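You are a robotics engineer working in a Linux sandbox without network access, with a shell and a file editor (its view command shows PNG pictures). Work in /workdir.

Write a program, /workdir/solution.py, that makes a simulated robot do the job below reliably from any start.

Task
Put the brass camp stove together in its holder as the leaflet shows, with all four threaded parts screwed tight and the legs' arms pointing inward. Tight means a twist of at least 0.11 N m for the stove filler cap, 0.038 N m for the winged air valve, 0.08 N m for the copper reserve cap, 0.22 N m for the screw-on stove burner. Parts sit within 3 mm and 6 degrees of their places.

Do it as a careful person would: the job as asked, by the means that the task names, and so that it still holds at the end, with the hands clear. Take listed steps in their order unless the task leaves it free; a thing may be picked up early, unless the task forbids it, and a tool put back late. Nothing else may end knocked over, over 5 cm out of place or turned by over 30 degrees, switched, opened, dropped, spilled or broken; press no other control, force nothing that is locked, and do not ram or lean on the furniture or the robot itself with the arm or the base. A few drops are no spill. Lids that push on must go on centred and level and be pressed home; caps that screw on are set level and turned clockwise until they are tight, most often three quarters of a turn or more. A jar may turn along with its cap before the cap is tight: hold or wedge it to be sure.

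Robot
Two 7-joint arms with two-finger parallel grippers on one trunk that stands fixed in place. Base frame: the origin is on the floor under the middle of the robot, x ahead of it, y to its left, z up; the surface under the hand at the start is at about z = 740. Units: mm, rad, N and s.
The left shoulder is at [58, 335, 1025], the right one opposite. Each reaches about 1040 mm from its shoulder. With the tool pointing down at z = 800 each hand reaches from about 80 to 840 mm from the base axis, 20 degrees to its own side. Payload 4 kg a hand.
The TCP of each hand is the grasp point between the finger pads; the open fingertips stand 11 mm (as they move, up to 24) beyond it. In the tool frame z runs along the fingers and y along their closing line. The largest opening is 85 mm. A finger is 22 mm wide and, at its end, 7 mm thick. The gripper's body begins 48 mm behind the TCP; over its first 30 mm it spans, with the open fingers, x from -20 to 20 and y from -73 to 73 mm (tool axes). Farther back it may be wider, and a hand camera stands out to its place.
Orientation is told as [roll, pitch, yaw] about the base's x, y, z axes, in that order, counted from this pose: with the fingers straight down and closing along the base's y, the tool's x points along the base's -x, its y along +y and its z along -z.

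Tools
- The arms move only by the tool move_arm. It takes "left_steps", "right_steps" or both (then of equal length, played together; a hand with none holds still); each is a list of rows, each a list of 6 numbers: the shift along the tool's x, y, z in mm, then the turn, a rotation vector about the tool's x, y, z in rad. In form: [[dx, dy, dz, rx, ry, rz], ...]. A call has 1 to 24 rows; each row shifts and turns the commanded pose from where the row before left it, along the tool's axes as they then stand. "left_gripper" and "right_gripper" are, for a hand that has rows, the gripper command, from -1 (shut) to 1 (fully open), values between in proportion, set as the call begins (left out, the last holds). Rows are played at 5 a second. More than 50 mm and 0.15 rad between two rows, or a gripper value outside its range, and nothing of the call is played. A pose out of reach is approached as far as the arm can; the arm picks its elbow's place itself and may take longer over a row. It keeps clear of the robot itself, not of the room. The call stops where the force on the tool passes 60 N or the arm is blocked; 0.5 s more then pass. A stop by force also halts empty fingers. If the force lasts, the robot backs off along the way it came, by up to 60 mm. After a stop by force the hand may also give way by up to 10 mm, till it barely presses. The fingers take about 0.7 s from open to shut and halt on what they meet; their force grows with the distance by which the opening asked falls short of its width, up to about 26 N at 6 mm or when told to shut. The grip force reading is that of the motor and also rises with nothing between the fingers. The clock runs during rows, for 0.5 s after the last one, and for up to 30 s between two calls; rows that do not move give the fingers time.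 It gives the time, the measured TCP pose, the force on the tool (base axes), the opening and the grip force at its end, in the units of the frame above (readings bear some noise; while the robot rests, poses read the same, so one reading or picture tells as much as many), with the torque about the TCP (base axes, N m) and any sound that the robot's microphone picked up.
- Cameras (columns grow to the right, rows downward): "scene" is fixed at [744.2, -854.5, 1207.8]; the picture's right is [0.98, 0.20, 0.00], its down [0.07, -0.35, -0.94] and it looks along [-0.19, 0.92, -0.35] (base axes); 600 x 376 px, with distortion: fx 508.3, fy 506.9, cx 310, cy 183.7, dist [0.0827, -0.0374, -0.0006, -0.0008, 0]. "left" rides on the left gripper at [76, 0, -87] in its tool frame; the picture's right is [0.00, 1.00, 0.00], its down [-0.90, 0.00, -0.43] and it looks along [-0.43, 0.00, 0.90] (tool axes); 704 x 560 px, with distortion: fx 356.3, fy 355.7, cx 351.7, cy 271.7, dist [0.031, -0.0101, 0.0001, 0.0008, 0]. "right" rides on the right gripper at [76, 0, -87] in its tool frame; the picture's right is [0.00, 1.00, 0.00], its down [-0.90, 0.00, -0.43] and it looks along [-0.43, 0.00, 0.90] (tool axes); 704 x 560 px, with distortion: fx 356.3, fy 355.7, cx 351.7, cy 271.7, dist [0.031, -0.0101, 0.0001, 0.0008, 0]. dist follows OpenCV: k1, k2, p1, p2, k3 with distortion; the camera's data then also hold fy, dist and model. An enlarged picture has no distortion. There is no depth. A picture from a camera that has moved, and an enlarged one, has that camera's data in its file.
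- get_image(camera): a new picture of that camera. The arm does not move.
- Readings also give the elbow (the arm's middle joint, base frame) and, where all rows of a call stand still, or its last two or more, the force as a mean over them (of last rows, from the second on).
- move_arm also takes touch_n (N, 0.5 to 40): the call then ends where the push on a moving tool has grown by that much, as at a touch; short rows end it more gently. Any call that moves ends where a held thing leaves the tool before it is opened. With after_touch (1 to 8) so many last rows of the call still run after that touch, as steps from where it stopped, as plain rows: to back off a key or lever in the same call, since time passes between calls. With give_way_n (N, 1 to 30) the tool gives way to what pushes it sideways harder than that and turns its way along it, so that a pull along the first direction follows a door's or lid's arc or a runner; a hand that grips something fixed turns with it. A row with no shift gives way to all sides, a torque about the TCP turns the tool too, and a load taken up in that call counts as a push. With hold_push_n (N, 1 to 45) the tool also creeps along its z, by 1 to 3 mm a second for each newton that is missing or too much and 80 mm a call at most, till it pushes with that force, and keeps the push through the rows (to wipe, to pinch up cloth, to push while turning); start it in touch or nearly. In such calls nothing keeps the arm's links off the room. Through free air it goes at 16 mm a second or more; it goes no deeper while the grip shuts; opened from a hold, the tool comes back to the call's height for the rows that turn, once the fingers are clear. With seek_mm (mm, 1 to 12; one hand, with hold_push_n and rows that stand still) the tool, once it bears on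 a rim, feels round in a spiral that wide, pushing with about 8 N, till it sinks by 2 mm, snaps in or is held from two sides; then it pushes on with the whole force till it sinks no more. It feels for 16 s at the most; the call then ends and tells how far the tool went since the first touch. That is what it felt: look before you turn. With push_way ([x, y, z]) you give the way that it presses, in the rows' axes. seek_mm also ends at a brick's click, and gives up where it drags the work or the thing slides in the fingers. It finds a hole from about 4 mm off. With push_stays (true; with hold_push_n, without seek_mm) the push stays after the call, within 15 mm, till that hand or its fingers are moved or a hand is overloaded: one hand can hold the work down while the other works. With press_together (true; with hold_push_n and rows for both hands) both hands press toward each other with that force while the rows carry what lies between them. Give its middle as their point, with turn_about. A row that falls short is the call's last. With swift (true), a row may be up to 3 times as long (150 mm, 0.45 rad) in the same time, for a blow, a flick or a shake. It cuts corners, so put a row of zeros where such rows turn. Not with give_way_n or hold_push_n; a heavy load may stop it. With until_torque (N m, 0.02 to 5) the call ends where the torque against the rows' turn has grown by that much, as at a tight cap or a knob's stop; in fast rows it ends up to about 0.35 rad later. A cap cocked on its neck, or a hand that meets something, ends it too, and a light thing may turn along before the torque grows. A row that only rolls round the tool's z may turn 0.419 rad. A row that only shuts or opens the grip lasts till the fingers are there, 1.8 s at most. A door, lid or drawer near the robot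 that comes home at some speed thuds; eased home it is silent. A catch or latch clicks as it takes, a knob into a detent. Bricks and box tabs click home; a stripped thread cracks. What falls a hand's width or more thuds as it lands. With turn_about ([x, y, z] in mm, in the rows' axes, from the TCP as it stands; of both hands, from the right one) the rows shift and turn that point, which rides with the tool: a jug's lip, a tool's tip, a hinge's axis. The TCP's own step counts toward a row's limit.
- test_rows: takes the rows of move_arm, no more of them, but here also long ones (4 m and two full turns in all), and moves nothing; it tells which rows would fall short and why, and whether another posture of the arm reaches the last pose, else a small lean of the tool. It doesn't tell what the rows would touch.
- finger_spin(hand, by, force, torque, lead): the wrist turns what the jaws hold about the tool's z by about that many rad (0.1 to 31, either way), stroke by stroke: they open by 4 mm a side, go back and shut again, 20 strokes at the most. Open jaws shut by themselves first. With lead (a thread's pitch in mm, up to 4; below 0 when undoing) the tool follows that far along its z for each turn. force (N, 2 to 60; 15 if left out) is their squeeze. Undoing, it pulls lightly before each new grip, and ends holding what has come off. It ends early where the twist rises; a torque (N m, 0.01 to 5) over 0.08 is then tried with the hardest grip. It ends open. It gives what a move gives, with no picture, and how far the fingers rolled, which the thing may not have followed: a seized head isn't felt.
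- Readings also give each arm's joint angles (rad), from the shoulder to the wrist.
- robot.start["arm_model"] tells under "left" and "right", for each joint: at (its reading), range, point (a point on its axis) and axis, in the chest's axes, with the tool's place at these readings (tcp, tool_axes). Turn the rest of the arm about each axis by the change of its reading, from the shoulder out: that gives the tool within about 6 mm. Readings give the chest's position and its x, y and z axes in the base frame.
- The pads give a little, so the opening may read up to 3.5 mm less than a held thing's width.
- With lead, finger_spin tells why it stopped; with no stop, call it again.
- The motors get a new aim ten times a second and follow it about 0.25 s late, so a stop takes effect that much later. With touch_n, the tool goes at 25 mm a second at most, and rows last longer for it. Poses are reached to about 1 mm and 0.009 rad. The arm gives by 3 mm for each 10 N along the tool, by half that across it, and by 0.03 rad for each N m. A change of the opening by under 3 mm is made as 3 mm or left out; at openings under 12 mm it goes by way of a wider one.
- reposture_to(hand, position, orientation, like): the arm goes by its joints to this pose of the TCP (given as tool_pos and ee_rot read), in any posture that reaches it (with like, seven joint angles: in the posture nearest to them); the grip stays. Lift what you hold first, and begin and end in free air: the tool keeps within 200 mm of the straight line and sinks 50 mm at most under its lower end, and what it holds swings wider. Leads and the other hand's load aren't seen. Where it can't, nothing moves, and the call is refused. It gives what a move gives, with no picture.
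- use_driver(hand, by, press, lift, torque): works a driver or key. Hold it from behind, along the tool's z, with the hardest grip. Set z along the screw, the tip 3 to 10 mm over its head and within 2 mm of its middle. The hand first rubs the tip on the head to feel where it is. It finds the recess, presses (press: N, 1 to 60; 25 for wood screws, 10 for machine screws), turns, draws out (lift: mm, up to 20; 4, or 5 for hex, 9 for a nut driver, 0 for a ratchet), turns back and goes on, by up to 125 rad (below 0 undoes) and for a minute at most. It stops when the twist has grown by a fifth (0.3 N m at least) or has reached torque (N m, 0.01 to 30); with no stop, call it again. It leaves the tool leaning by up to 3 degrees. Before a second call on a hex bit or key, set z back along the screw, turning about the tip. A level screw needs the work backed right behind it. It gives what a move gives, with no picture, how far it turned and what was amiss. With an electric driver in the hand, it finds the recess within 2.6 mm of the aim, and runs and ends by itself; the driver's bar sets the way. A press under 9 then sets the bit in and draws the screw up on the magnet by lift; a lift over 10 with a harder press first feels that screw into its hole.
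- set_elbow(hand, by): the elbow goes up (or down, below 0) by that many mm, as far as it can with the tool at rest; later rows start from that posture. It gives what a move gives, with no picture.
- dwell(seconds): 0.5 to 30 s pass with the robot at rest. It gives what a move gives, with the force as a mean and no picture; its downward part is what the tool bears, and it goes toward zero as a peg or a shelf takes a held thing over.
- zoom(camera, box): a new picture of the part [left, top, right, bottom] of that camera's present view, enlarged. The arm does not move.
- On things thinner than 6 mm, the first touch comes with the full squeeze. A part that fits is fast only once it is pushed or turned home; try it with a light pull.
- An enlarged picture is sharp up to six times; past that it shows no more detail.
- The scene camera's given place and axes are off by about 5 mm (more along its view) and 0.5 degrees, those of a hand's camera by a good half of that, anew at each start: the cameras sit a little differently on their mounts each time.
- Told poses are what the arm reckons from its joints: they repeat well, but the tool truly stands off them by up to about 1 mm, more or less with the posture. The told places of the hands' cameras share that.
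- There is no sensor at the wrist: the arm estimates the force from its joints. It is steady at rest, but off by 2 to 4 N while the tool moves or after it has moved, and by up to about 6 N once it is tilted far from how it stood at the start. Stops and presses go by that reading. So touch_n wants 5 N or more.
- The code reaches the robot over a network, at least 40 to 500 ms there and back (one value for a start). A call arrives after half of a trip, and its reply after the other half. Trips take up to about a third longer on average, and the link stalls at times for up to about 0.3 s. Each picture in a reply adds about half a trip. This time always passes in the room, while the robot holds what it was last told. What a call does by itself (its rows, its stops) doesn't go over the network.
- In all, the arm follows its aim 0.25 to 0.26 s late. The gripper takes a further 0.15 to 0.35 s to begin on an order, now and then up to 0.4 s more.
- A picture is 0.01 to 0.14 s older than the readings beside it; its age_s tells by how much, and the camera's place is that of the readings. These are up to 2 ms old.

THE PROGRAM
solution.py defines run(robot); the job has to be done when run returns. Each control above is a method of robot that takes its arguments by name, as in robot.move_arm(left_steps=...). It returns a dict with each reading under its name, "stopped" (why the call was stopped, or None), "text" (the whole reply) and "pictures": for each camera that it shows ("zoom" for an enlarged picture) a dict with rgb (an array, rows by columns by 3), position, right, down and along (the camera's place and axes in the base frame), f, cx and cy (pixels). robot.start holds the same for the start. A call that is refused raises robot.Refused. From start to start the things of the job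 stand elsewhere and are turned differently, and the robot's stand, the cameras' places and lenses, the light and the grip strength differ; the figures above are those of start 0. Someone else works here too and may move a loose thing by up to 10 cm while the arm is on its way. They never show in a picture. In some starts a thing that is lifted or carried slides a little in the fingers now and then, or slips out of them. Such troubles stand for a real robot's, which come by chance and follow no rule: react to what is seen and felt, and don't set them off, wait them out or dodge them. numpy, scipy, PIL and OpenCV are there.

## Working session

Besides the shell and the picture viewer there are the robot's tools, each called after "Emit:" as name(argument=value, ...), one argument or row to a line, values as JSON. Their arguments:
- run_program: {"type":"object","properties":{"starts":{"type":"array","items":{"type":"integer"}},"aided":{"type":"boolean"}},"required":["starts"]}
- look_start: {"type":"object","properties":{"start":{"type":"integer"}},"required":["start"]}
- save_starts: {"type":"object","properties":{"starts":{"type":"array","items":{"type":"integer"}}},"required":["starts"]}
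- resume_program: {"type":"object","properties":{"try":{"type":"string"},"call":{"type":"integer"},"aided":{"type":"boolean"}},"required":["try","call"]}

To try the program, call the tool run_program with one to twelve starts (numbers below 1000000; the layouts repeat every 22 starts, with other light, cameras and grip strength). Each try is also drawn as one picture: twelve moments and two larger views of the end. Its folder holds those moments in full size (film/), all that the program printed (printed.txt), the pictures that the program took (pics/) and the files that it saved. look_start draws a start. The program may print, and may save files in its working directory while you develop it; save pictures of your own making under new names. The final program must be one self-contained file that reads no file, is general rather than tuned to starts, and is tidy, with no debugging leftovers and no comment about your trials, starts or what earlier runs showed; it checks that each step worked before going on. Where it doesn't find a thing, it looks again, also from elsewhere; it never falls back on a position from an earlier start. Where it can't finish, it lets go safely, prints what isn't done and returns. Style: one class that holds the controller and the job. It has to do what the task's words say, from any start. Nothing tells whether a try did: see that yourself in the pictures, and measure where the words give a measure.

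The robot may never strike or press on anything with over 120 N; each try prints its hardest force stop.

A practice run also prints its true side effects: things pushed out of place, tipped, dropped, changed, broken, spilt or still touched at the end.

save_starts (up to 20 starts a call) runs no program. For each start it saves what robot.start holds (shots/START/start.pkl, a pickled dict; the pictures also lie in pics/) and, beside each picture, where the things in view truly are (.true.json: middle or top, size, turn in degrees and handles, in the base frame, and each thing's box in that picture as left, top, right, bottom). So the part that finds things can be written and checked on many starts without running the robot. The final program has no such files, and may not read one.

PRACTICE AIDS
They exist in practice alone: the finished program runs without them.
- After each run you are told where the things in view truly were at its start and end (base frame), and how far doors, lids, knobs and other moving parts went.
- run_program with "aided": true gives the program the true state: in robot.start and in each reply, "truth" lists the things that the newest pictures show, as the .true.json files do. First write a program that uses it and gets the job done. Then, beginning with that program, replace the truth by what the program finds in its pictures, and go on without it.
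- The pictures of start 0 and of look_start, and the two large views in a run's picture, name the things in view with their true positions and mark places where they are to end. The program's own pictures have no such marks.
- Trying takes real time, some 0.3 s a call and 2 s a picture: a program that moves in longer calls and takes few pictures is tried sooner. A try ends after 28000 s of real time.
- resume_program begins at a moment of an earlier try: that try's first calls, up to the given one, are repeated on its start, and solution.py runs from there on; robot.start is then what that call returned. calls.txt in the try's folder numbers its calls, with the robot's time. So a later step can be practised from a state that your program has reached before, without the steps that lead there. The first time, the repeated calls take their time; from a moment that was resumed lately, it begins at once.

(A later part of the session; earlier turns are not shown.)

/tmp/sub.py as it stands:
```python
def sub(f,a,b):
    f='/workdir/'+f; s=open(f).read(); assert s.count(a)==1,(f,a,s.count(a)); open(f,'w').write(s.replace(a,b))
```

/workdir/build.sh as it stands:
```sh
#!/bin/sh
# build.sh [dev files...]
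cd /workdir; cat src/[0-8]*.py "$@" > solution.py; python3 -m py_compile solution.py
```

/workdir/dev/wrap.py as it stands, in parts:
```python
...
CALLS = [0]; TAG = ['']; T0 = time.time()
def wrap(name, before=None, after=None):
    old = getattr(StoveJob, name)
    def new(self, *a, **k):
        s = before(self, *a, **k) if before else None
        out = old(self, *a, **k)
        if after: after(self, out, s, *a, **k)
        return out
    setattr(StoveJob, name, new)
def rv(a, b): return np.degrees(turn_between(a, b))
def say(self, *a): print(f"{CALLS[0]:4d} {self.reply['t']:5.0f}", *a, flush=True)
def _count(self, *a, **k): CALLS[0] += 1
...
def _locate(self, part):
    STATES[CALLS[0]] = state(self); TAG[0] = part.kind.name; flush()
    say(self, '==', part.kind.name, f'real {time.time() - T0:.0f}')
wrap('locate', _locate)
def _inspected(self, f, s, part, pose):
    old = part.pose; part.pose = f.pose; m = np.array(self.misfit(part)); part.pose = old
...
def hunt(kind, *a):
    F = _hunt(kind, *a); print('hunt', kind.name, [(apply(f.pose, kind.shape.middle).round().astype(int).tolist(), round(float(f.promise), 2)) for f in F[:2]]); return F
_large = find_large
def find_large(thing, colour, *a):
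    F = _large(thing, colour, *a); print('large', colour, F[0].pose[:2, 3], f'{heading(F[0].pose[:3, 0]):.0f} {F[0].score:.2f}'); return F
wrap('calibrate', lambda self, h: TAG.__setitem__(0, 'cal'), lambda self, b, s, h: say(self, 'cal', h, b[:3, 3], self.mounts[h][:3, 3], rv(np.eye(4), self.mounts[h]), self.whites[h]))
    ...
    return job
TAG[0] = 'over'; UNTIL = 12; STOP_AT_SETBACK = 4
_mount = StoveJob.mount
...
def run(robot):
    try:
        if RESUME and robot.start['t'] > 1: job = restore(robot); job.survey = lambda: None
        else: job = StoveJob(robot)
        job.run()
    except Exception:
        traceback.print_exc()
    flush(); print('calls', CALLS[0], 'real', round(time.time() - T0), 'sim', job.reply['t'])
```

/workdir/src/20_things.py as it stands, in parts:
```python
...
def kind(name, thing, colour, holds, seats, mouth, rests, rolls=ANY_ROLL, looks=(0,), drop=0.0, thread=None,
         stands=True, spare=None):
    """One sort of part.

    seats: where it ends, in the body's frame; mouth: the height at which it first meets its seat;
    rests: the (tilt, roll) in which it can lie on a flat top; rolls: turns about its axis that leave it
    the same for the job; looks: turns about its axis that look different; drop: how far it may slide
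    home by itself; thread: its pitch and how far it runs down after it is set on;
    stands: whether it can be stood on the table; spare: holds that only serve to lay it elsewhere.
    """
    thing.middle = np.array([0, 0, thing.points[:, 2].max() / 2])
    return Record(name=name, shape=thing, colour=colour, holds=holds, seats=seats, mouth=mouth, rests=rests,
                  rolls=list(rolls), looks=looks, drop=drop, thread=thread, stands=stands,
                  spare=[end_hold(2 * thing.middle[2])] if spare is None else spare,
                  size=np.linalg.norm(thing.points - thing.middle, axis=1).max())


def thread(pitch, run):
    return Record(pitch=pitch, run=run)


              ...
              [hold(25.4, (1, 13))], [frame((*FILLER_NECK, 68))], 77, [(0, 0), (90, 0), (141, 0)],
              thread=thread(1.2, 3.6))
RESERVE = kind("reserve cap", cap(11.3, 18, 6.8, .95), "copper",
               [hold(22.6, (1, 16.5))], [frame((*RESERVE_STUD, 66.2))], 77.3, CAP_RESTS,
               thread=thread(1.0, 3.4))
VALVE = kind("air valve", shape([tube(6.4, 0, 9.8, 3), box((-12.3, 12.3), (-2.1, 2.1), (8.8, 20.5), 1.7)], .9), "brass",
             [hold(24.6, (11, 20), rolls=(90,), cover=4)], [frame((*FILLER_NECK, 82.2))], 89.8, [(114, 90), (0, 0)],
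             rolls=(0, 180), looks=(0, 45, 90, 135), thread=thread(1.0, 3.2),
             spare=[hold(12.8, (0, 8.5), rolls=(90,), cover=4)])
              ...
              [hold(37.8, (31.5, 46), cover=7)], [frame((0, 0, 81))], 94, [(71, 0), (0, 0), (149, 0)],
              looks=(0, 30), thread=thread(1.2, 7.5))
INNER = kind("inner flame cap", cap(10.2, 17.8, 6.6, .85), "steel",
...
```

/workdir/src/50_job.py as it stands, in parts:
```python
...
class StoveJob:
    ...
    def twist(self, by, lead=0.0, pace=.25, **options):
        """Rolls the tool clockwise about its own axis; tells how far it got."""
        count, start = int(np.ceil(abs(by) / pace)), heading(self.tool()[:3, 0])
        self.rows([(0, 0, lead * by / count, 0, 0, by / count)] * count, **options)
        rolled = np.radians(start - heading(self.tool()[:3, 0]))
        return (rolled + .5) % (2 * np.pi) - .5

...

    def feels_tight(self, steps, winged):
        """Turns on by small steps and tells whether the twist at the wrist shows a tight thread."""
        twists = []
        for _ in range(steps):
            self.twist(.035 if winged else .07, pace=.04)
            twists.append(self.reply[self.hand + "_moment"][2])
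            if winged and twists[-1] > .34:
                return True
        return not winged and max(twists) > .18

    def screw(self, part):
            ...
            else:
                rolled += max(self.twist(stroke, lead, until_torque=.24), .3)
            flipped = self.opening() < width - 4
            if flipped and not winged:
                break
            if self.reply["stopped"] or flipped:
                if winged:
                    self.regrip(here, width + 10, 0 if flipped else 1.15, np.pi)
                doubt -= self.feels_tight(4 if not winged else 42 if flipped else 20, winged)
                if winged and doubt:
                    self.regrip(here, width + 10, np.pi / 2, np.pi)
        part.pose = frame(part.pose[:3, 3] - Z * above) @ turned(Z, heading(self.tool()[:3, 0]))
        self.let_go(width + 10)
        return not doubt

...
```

View /workdir/runs/023_start1/film.png

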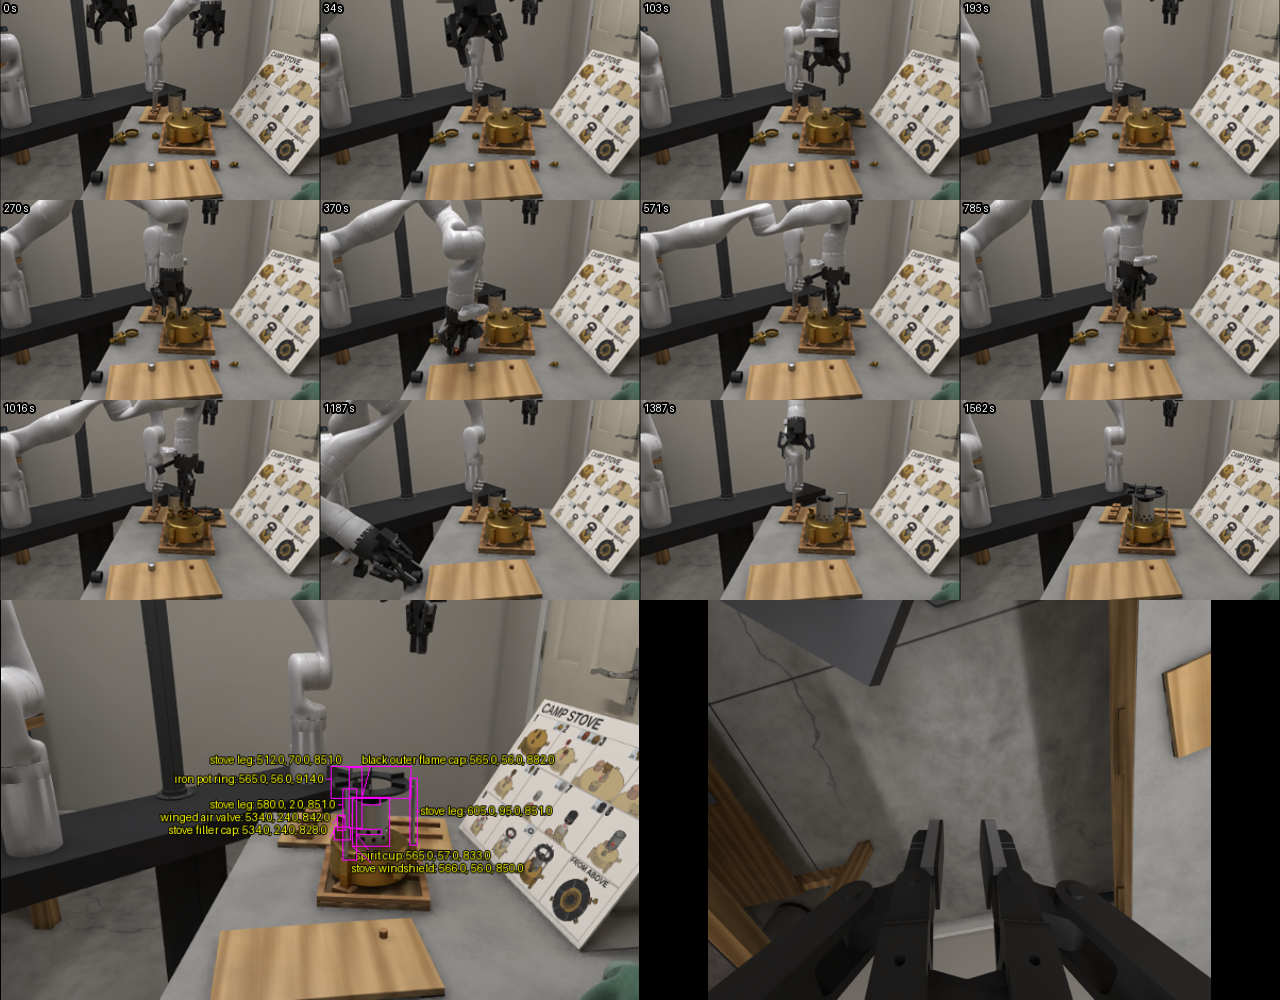

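```bash
cd /workdir; grep -v -E ' body \[|reach:|picked' runs/023_start1/printed.txt | cut -c1-150 | head -130
```

```text
 155   330 == reserve cap real 238
 161   339  found r [736.1  -3.1 750.9] tilt 88.9 moved 17 [2, 0.68, 0.73, 0.92]
 161   339  plan r [ 552.1 -123.3  751.3] cost 12 w 23 gap 6 lean 11/10 tip [4.9 0.  9.6] 5s
 174   362  held [-0.3  0.6 -0.9] [ 0.  -0.3  0.2] 0.78 164
 177   368    touch=5 [ 547.5 -122.5  769.7] F [ 0.2 -0.8  1.4] Mz 0.1 gap 22.8 r10 the force on the tool ch
 177   368  let go at [ 117.4 -136.7    3.3]
 179   371 == reserve cap real 277
 185   380  found r [ 551.7 -122.4  751.2] tilt 88.9 moved 2 [2, 0.68, 0.73, 0.95]
 185   380  plan r [ 543.1 -123.3  740. ] cost 42 w 23 gap 6 lean 39/50 tip [-3.5 -0.   9.8] 1s
 194   395    touch=5 [ 527.2 -122.1  764.9] F [-0.2 -1.7  1.9] Mz 0.17 gap 34.8 r7 the force on the tool ch
 200   404  held [-0.2 -0.6  0.5] [ 0.1 -0.6  0.3] 0.76 144
 203   410    touch=5 [ 550.5 -135.2  765.7] F [-0.3 -1.1 -0.4] Mz -0.07 gap 22.8 r10 the force on the tool ch
 203   410  let go at [ 110.2 -143.6   -8.5]
 205   413 == reserve cap real 312
 211   420  found r [ 542.7 -123.1  739.8] tilt 0.9 moved 1 [2, 0.7, 0.76, 0.64]
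 211   420  plan r seat cost 13 w 23 gap 6 lean 1/0 tip [-0.   0.   0.8] 1s
 225   439  held [ 0.  -0.3  0.1] [-0.   0.8  0. ] 0.79 284
 230   446    touch=5 [555.9 100.9 844. ] F [ 0.4 -1.2  0.7] Mz 0.07 gap 22.8 r7 the force on the tool ch
 230   446  let go at [-38.5  22.8  70.2]
 232   449 == reserve cap real 344
 239   457  found r [555.1 101.1 819. ] tilt 1.1 misfit [0.3 4.1 1.1 0. ] [2, 0.77, 0.84, 0.84]
 283   571    until=0.24 [555.8 100.  841. ] F [ 1.9 -1.2  0.1] Mz -0.03 gap 22.4 
 288   581    until=0.24 [554.8 101.1 840.3] F [-1.9  0.9  0.8] Mz -0.07 gap 22.8 r2 the torque grew by the a
 292   586  tight? True [0.14, 0.11, 0.18, 0.28] 4 22.4
 293   587    until=0.24 [555.7 101.4 840.2] F [-1.2 -1.2 -0.8] Mz -0.04 gap 22.4 r2 the torque grew by the a
 297   591  tight? True [0.42, 0.33, 0.28, 0.14] 4 22.8
 299   594 == reserve cap real 493
 306   601  found r [556.  100.4 815.5] tilt 1.0 misfit [0.5 0.6 1.  0. ] [2, 0.77, 0.84, 0.83]
 306   601 == air valve real 499
 313   618  found l [776.8  54.3 751.1] tilt 116.1 moved 2 [2, 0.64, 0.7, 0.88]
 313   618  plan r seat cost 148 w 25 gap 6 lean 31/85 tip [0.  1.2 6.4] 4s
 324   643    touch=5 [759.5  53.3 764.8] F [-1.4 -1.5  3.8] Mz 0.14 gap 36.8 
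 330   653  held [1.  0.9 0. ] [ 0.2 -2.9  0.3] 0.74 200
 335   660    touch=5 [535.8   3.9 848.7] F [-1.2 -2.7 -0.9] Mz -0.01 gap 24.8 r5 the force on the tool ch
 336   669    hold_=8 seek_=3 [534.9   0.9 844.9] F [-0.2 -1.1  0.1] Mz -0.3 gap 24.8 r3 it sank and bears again, ince the first touch: [-1.0, -3.3, -
 338   671    touch=5 [535.9   3.  845.2] F [-0.3 -3.1 -0.3] Mz -0.19 gap 24.8 r2 the force on the tool ch
 338   671  let go at [  1.2 -45.7  85.2]
 340   674 == air valve real 569
 347   683  found r [535.3  25.3 833.8] tilt 2.0 misfit [0.2 2.7 2.  0. ] [2, 0.5, 0.56, 0.96]
 381   745    until=0.24 [535.1  24.9 866.1] F [ 3.3  2.  -0.6] Mz -0.05 gap 24.8 
 382   746    until=0.24 [535.7  24.1 865.9] F [ 2.4  1.4 -1.4] Mz 0.05 gap 24.8 
 387   756    until=0.24 [535.1  25.  866.1] F [ 0.3  0.4 -1.2] Mz 0.1 gap 24.8 
 388   758    until=0.24 [535.2  25.2 865.9] F [ 0.3 -0.8 -1.2] Mz 0.16 gap 24.8 
 393   767    until=0.24 [535.5  25.3 865.4] F [ 0.4 -2.2 -0.8] Mz 0.05 gap 24.8 
 394   769    until=0.24 [535.2  24.9 865.2] F [ 0.  -0.3 -0.9] Mz 0.13 gap 24.8 
 395   771    until=0.24 [535.8  24.6 865.4] F [ 0.1 -1.4  0.3] Mz -0.02 gap 25.2 r3 the torque grew by the a
 409   787  tight? True [0.09, 0.09, 0.09, 0.11, 0.11, 0.12, 0.23, 0.52] 10 4.0
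 411   790 == air valve real 668
 418   797  found r [535.7  24.7 830.9] tilt 1.8 misfit [ 0.3 -0.2  1.8  0. ] [2, 0.53, 0.59, 0.94]
 418   797 == spirit cup real 674
 424   805  found r [423.7 -60.4 739.6] tilt 0.6 moved 1 [2, 0.75, 0.81, 0.85]
 424   805  plan r seat cost 13 w 48 gap 6 lean 1/0 tip [0.  0.  1.3] 1s
 439   827  held [-0.5  0.1  0.3] [ 0.2 -0.1  0. ] 0.67 400
 444   835    touch=5 [567.5  58.  850.4] F [ 0.6 -0.2  2.3] Mz 0.2 gap 48.4 r11 the force on the tool ch
 444   835  let go at [-0.6  0.  77.8]
 446   838 == spirit cup real 705
 453   844  found r [567.   57.7 826.6] tilt 0.6 misfit [ 0.9 -0.6  0.6  0. ] [2, 0.68, 0.74, 0.91]
 453   844 == burner real 710
 459   853  found r [ 432.4 -147.5  748.6] tilt 71.1 moved 1 [2, 0.72, 0.78, 0.78]
 459   853  plan r [ 519.2 -123.2  740. ] cost 37 w 38 gap 6 lean 21/50 tip [-6.1 -0.  33.6] 2s
 473   875  held [ 1.4 -0.   1.6] [-0.1  1.9 -0.7] 0.77 183
 476   882    touch=5 [ 526.6 -132.5  788.9] F [ 1.6 -0.1  0.1] Mz 0.16 gap 38.0 r13 the force on the tool ch
 476   882  let go at [  94.6 -160.9   -9.5]
 478   885 == burner real 742
 484   891  found r [ 520.2 -124.9  740.3] tilt 0.2 moved 2 [2, 0.73, 0.79, 0.82]
 484   891  plan r seat cost 16 w 38 gap 6 lean 0/0 tip [ 0.   0.  28.7] 1s
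 498   909  held [-0.  -0.2  0.3] [-0.2  0.  -0.8] 0.71 584
 503   916    touch=5 [567.9  56.  888.9] F [ 0.7 -0.5  1.3] Mz 0.03 gap 38.0 r6 the force on the tool ch
 503   916  let go at [ 0.8 -0.4 87.8]
 505   919 == burner real 771
 512   927  found r [567.   56.5 837. ] tilt 0.5 misfit [0.2 6.8 0.5 0. ] [2, 0.71, 0.77, 0.9]
 566  1080    until=0.24 [567.4  56.4 883.4] F [ 0.5  0.1 -0.9] Mz 0.48 gap 38.0 
 571  1091    until=0.24 [566.   57.9 884.3] F [-0.7  0.2  0.1] Mz -0.21 gap 37.6 r2 the torque grew by the a
 575  1096  tight? True [0.76, 0.74, 0.65, 0.51] 4 38.0
 576  1098    until=0.24 [567.3  57.3 884.3] F [ 1.4  0.  -1.3] Mz 0.04 gap 37.6 r5 the torque grew by the a
 580  1103  tight? True [0.86, 0.81, 0.68, 0.58] 4 38.0
 582  1105 == burner real 985
 589  1112  found r [566.9  57.  829.8] tilt 0.4 misfit [ 0.1 -0.2  0.4  0. ] [2, 0.7, 0.76, 0.92]
 589  1112 == inner flame cap real 991
 595  1120  found r [ 647.9 -143.9  752.3] tilt 1.4 moved 0 [2, 0.72, 0.79, 0.91]
 595  1120  plan r seat cost 12 w 20 gap 6 lean 1/0 tip [0.  0.  5.3] 2s
 610  1143  held [-0.2  0.1  1.2] [-0.2 -1.1 -0. ] 0.70 214
 615  1152    touch=5 [566.3  57.1 900.2] F [ 0.2 -0.2  1.8] Mz 0.04 gap 20.0 r11 the force on the tool ch
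 615  1152  let go at [  0.2   0.2 120.7]
 617  1154 == inner flame cap real 1031
 624  1163  found r [567.6  56.4 870.1] tilt 0.7 misfit [0.4 0.3 0.7 0. ] [2, 0.7, 0.77, 0.87]
 624  1163 == outer flame cap real 1038
 630  1173  found r [ 593.6 -262.8  756. ] tilt 90.2 moved 25 [2, 0.72, 0.78, 0.93]
 630  1173  plan r [ 507.1 -111.4  740. ] cost 40 w 30 gap 6 lean 50/40 tip [-2.6 -0.   8.2] 2s
 645  1204  held [-0.1 -0.  -0.4] [-0.  -1.9 -0.1] 0.73 139
 648  1210    touch=5 [ 509.5 -125.1  767.4] F [-0.3 -0.4  0.5] Mz -0.13 gap 29.6 r10 the force on the tool ch
 648  1210  let go at [  76.9 -160.8   -8.2]
 650  1213 == outer flame cap real 1085
 656  1220  found r [ 506.6 -111.2  740.3] tilt 0.4 moved 1 [2, 0.71, 0.77, 0.93]
 656  1220  plan r seat cost 11 w 30 gap 6 lean 0/0 tip [0.  0.  6.2] 1s
 670  1239  held [-0.5 -0.1  0.9] [-0.4  0.2  0. ] 0.74 323
 673  1246    touch=5 [567.1  57.4 900.6] F [ 1.4 -0.3  2.2] Mz 0.01 gap 29.2 r13 the force on the tool ch
 673  1246  let go at [ -0.1  -0.1 120.3]
 675  1249 == outer flame cap real 1120
 682  1256  found r [567.1  56.8 869.5] tilt 1.1 misfit [ 0.3 -0.2  1.1  0. ] [2, 0.66, 0.74, 0.76]
 682  1256 == windshield real 1126
 688  1265  found r [375.7 189.3 752.2] tilt 0.1 moved 1 [2, 0.8, 0.85, 0.83]
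 688  1265  plan r seat cost 12 w 58 gap 6 lean 0/0 tip [ 0.  0. 41.] 1s
 703  1287  held [-0.4 -0.4  0.3] [0.2 0.  0. ] 0.73 392
 708  1297    touch=5 [567.9  57.2 874.8] F [ 0.4 -0.1  2.4] Mz 0.0 gap 57.6 r22 the force on the tool ch
 708  1297  let go at [ 0.1  0.7 65.8]
 710  1300 == windshield real 1166
 717  1308  found r [567.6  57.5 814.8] tilt 0.1 misfit [ 0.9 -0.4  0.1  0. ] [2, 0.59, 0.85, 0.42]
 717  1308 == leg real 1174
 723  1319  found r [309.9 142.4 752.3] tilt 2.3 moved 1 [2, 0.65, 0.71, 0.93]
 723  1319  plan r seat cost 21 w 6 gap 6 lean 7/5 tip [ -1.5  -0.  100.1] 6s
 739  1353  held [-0.6 -0.3  0. ] [ 0.3  0.2 -0.1] 0.66 279
 744  1362    touch=5 [617.5 107.5 907.9] F [ 0.6 -0.5  1.5] Mz 0.03 gap 6.4 r15 the force on the tool ch
 744  1362  let go at [ 0.1 70.8 34. ]
 746  1365 == leg real 1231
 754  1378  found l [617.3 106.6 782. ] tilt 0.5 misfit [ 0.9 -0.6  0.5  0.4] [2, 0.56, 0.6, 0.75]
 754  1378 == leg real 1241
 760  1387  found l [343.8 106.1 753.1] tilt 2.3 moved 2 [2, 0.7, 0.76, 0.91]
 760  1387  plan l seat cost 14 w 6 gap 6 lean 2/0 tip [  0.  -0. 100.] 0s
 773  1406  held [ 0.2  0.5 -0.2] [-0.1  0.1  1.2] 0.70 291
 778  1416    touch=5 [498.4  75.5 907.6] F [-0.8  0.1  4. ] Mz 0.07 gap 6.4 
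 778  1416  let go at [-61.4 -35.5  34.3]
 780  1419 == leg real 1277
 787  1427  found l [496.9  76.1 783.4] tilt 1.4 misfit [0.5 0.3 1.4 0.8] [2, 0.65, 0.7, 0.79]
 787  1427 == leg real 1284
 793  1436  found l [375.5  69.4 753. ] tilt 4.2 moved 3 [2, 0.54, 0.58, 0.91]
 793  1436  plan l seat cost 14 w 6 gap 6 lean 4/0 tip [ -0.   0. 100.] 0s
 807  1454  held [-0.5 -0.1  1.8] [ 0.2  0.4 -0.9] 0.70 258
 809  1460    touch=5 [585.3 -13.9 912.8] F [-2.3 -0.5  0.8] Mz 0.1 gap 6.4 r14 the force on the tool ch
 810  1478    hold_=8 seek_=3 [584.7 -12.8 906.9] F [-0.1 -3.4  7.2] Mz -0.07 gap 6.4  since the first touch: [-0.7, 1.2, -3.6]
```

```bash
cd /workdir; ls -ld --time-style=full-iso runs/011_*/printed.txt | awk '{print $7,$9}'; ls -l --time-style=full-iso runs/011_start1/pics/000_left.png runs/011_start5/pics/000_left.png | awk '{print $7,$9}'; tail -1 runs/011_start1/printed.txt; tail -2 runs/011_start1/calls.txt; ls pics /tmp/*leaf* 2>/dev/null| head -20; ls runs
```

```text
03:49:40.606435255 runs/011_start1/printed.txt
03:49:30.954000701 runs/011_start11/printed.txt
03:49:27.624361108 runs/011_start13/printed.txt
03:49:48.094153830 runs/011_start14/printed.txt
03:49:41.154413177 runs/011_start15/printed.txt
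03:49:42.120361720 runs/011_start16/printed.txt
03:49:50.836521292 runs/011_start5/printed.txt
03:49:34.453104954 runs/011_start7/printed.txt
00:00:00.000000000 runs/011_start1/pics/000_left.png
00:00:00.000000000 runs/011_start5/pics/000_left.png
real 174 sim 197.1
141 197.1 s dwell
142 197.4 s zoom
pics:
002_start0
004_start0
005_start0
006_start0
007_start0
008_start10
009_start10
010_start0
010_start13
011_start1
011_start11
011_start13
011_start14
011_start15
011_start16
011_start5
011_start7
012_start10
013_start10
014_start10
015_start10
016_start10
017_start10
018_start10
019_start10
020_start10
021_start0
022_start1
023_start1
```

```bash
cd /workdir; python3 - <<'E'
exec(open('/tmp/sub.py').read())
sub('src/20_things.py','''def thread(pitch, run):
    return Record(pitch=pitch, run=run)''','''def thread(pitch, run, tight):
    return Record(pitch=pitch, run=run, tight=tight)''')
sub('src/20_things.py','thread(1.2, 3.6)','thread(1.2, 3.6, .11)')
sub('src/20_things.py','thread(1.0, 3.4)','thread(1.0, 3.4, .08)')
sub('src/20_things.py','thread(1.0, 3.2)','thread(1.0, 3.2, .038)')
sub('src/20_things.py','thread(1.2, 7.5)','thread(1.2, 7.5, .22)')
sub('src/20_things.py','thread: its pitch and how far it runs down after it is set on;','thread: its pitch, how far it runs down after it is set on and the twist that is tight;')
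sub('src/50_job.py','''    def feels_tight(self, steps, winged):
        """Turns on by small steps and tells whether the twist at the wrist shows a tight thread."""
        twists = []
        for _ in range(steps):
            self.twist(.035 if winged else .07, pace=.04)
            twists.append(self.reply[self.hand + "_moment"][2])
            if winged and twists[-1] > .34:
                return True
        return not winged and max(twists) > .18
''','''    def feels_tight(self, kind, steps):
        """Turns on by small steps and tells whether the twist at the wrist shows a tight thread."""
        most = 0
        for _ in range(steps):
            self.twist(.035 if kind is VALVE else .07, pace=.04)
            most = max(most, self.reply[self.hand + "_moment"][2])
            if most > kind.thread.tight + .3:
                return True
        return kind is not VALVE and most > kind.thread.tight + .08
''')
sub('src/50_job.py','''self.feels_tight(4 if not winged else 42 if flipped else 20, winged)''','''self.feels_tight(kind, 4 if not winged else 42 if flipped else 20)''')
sub('dev/wrap.py','''def say(self, *a): print(f"{CALLS[0]:4d} {self.reply['t']:5.0f}", *a, flush=True)''','''import builtins
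def note(*a):
    with open('log.txt', 'a') as f: builtins.print(*a, file=f)
def print(*a): note(*a); builtins.print(*a)
def say(self, *a): note(f"{CALLS[0]:4d} {self.reply['t']:5.0f}", *a)''')
s=open('dev/wrap.py').read().replace("print('hunt'","note('hunt'").replace("print('large'","note('large'").replace('STOP_AT_SETBACK = 4','STOP_AT_SETBACK = 8; TIME_LIMIT = 2500')
s=s.replace("    say(self, '==', part.kind.name, f'real {time.time() - T0:.0f}')\n","    say(self, '==', part.kind.name, f'real {time.time() - T0:.0f}')\n    if self.reply['t'] > TIME_LIMIT: raise LookupError('TIME')\n")
s=s.replace("traceback.print_exc()","print(traceback.format_exc())")
open('dev/wrap.py','w').write(s)
E
./build.sh dev/wrap.py
```

```text
(no output)
```

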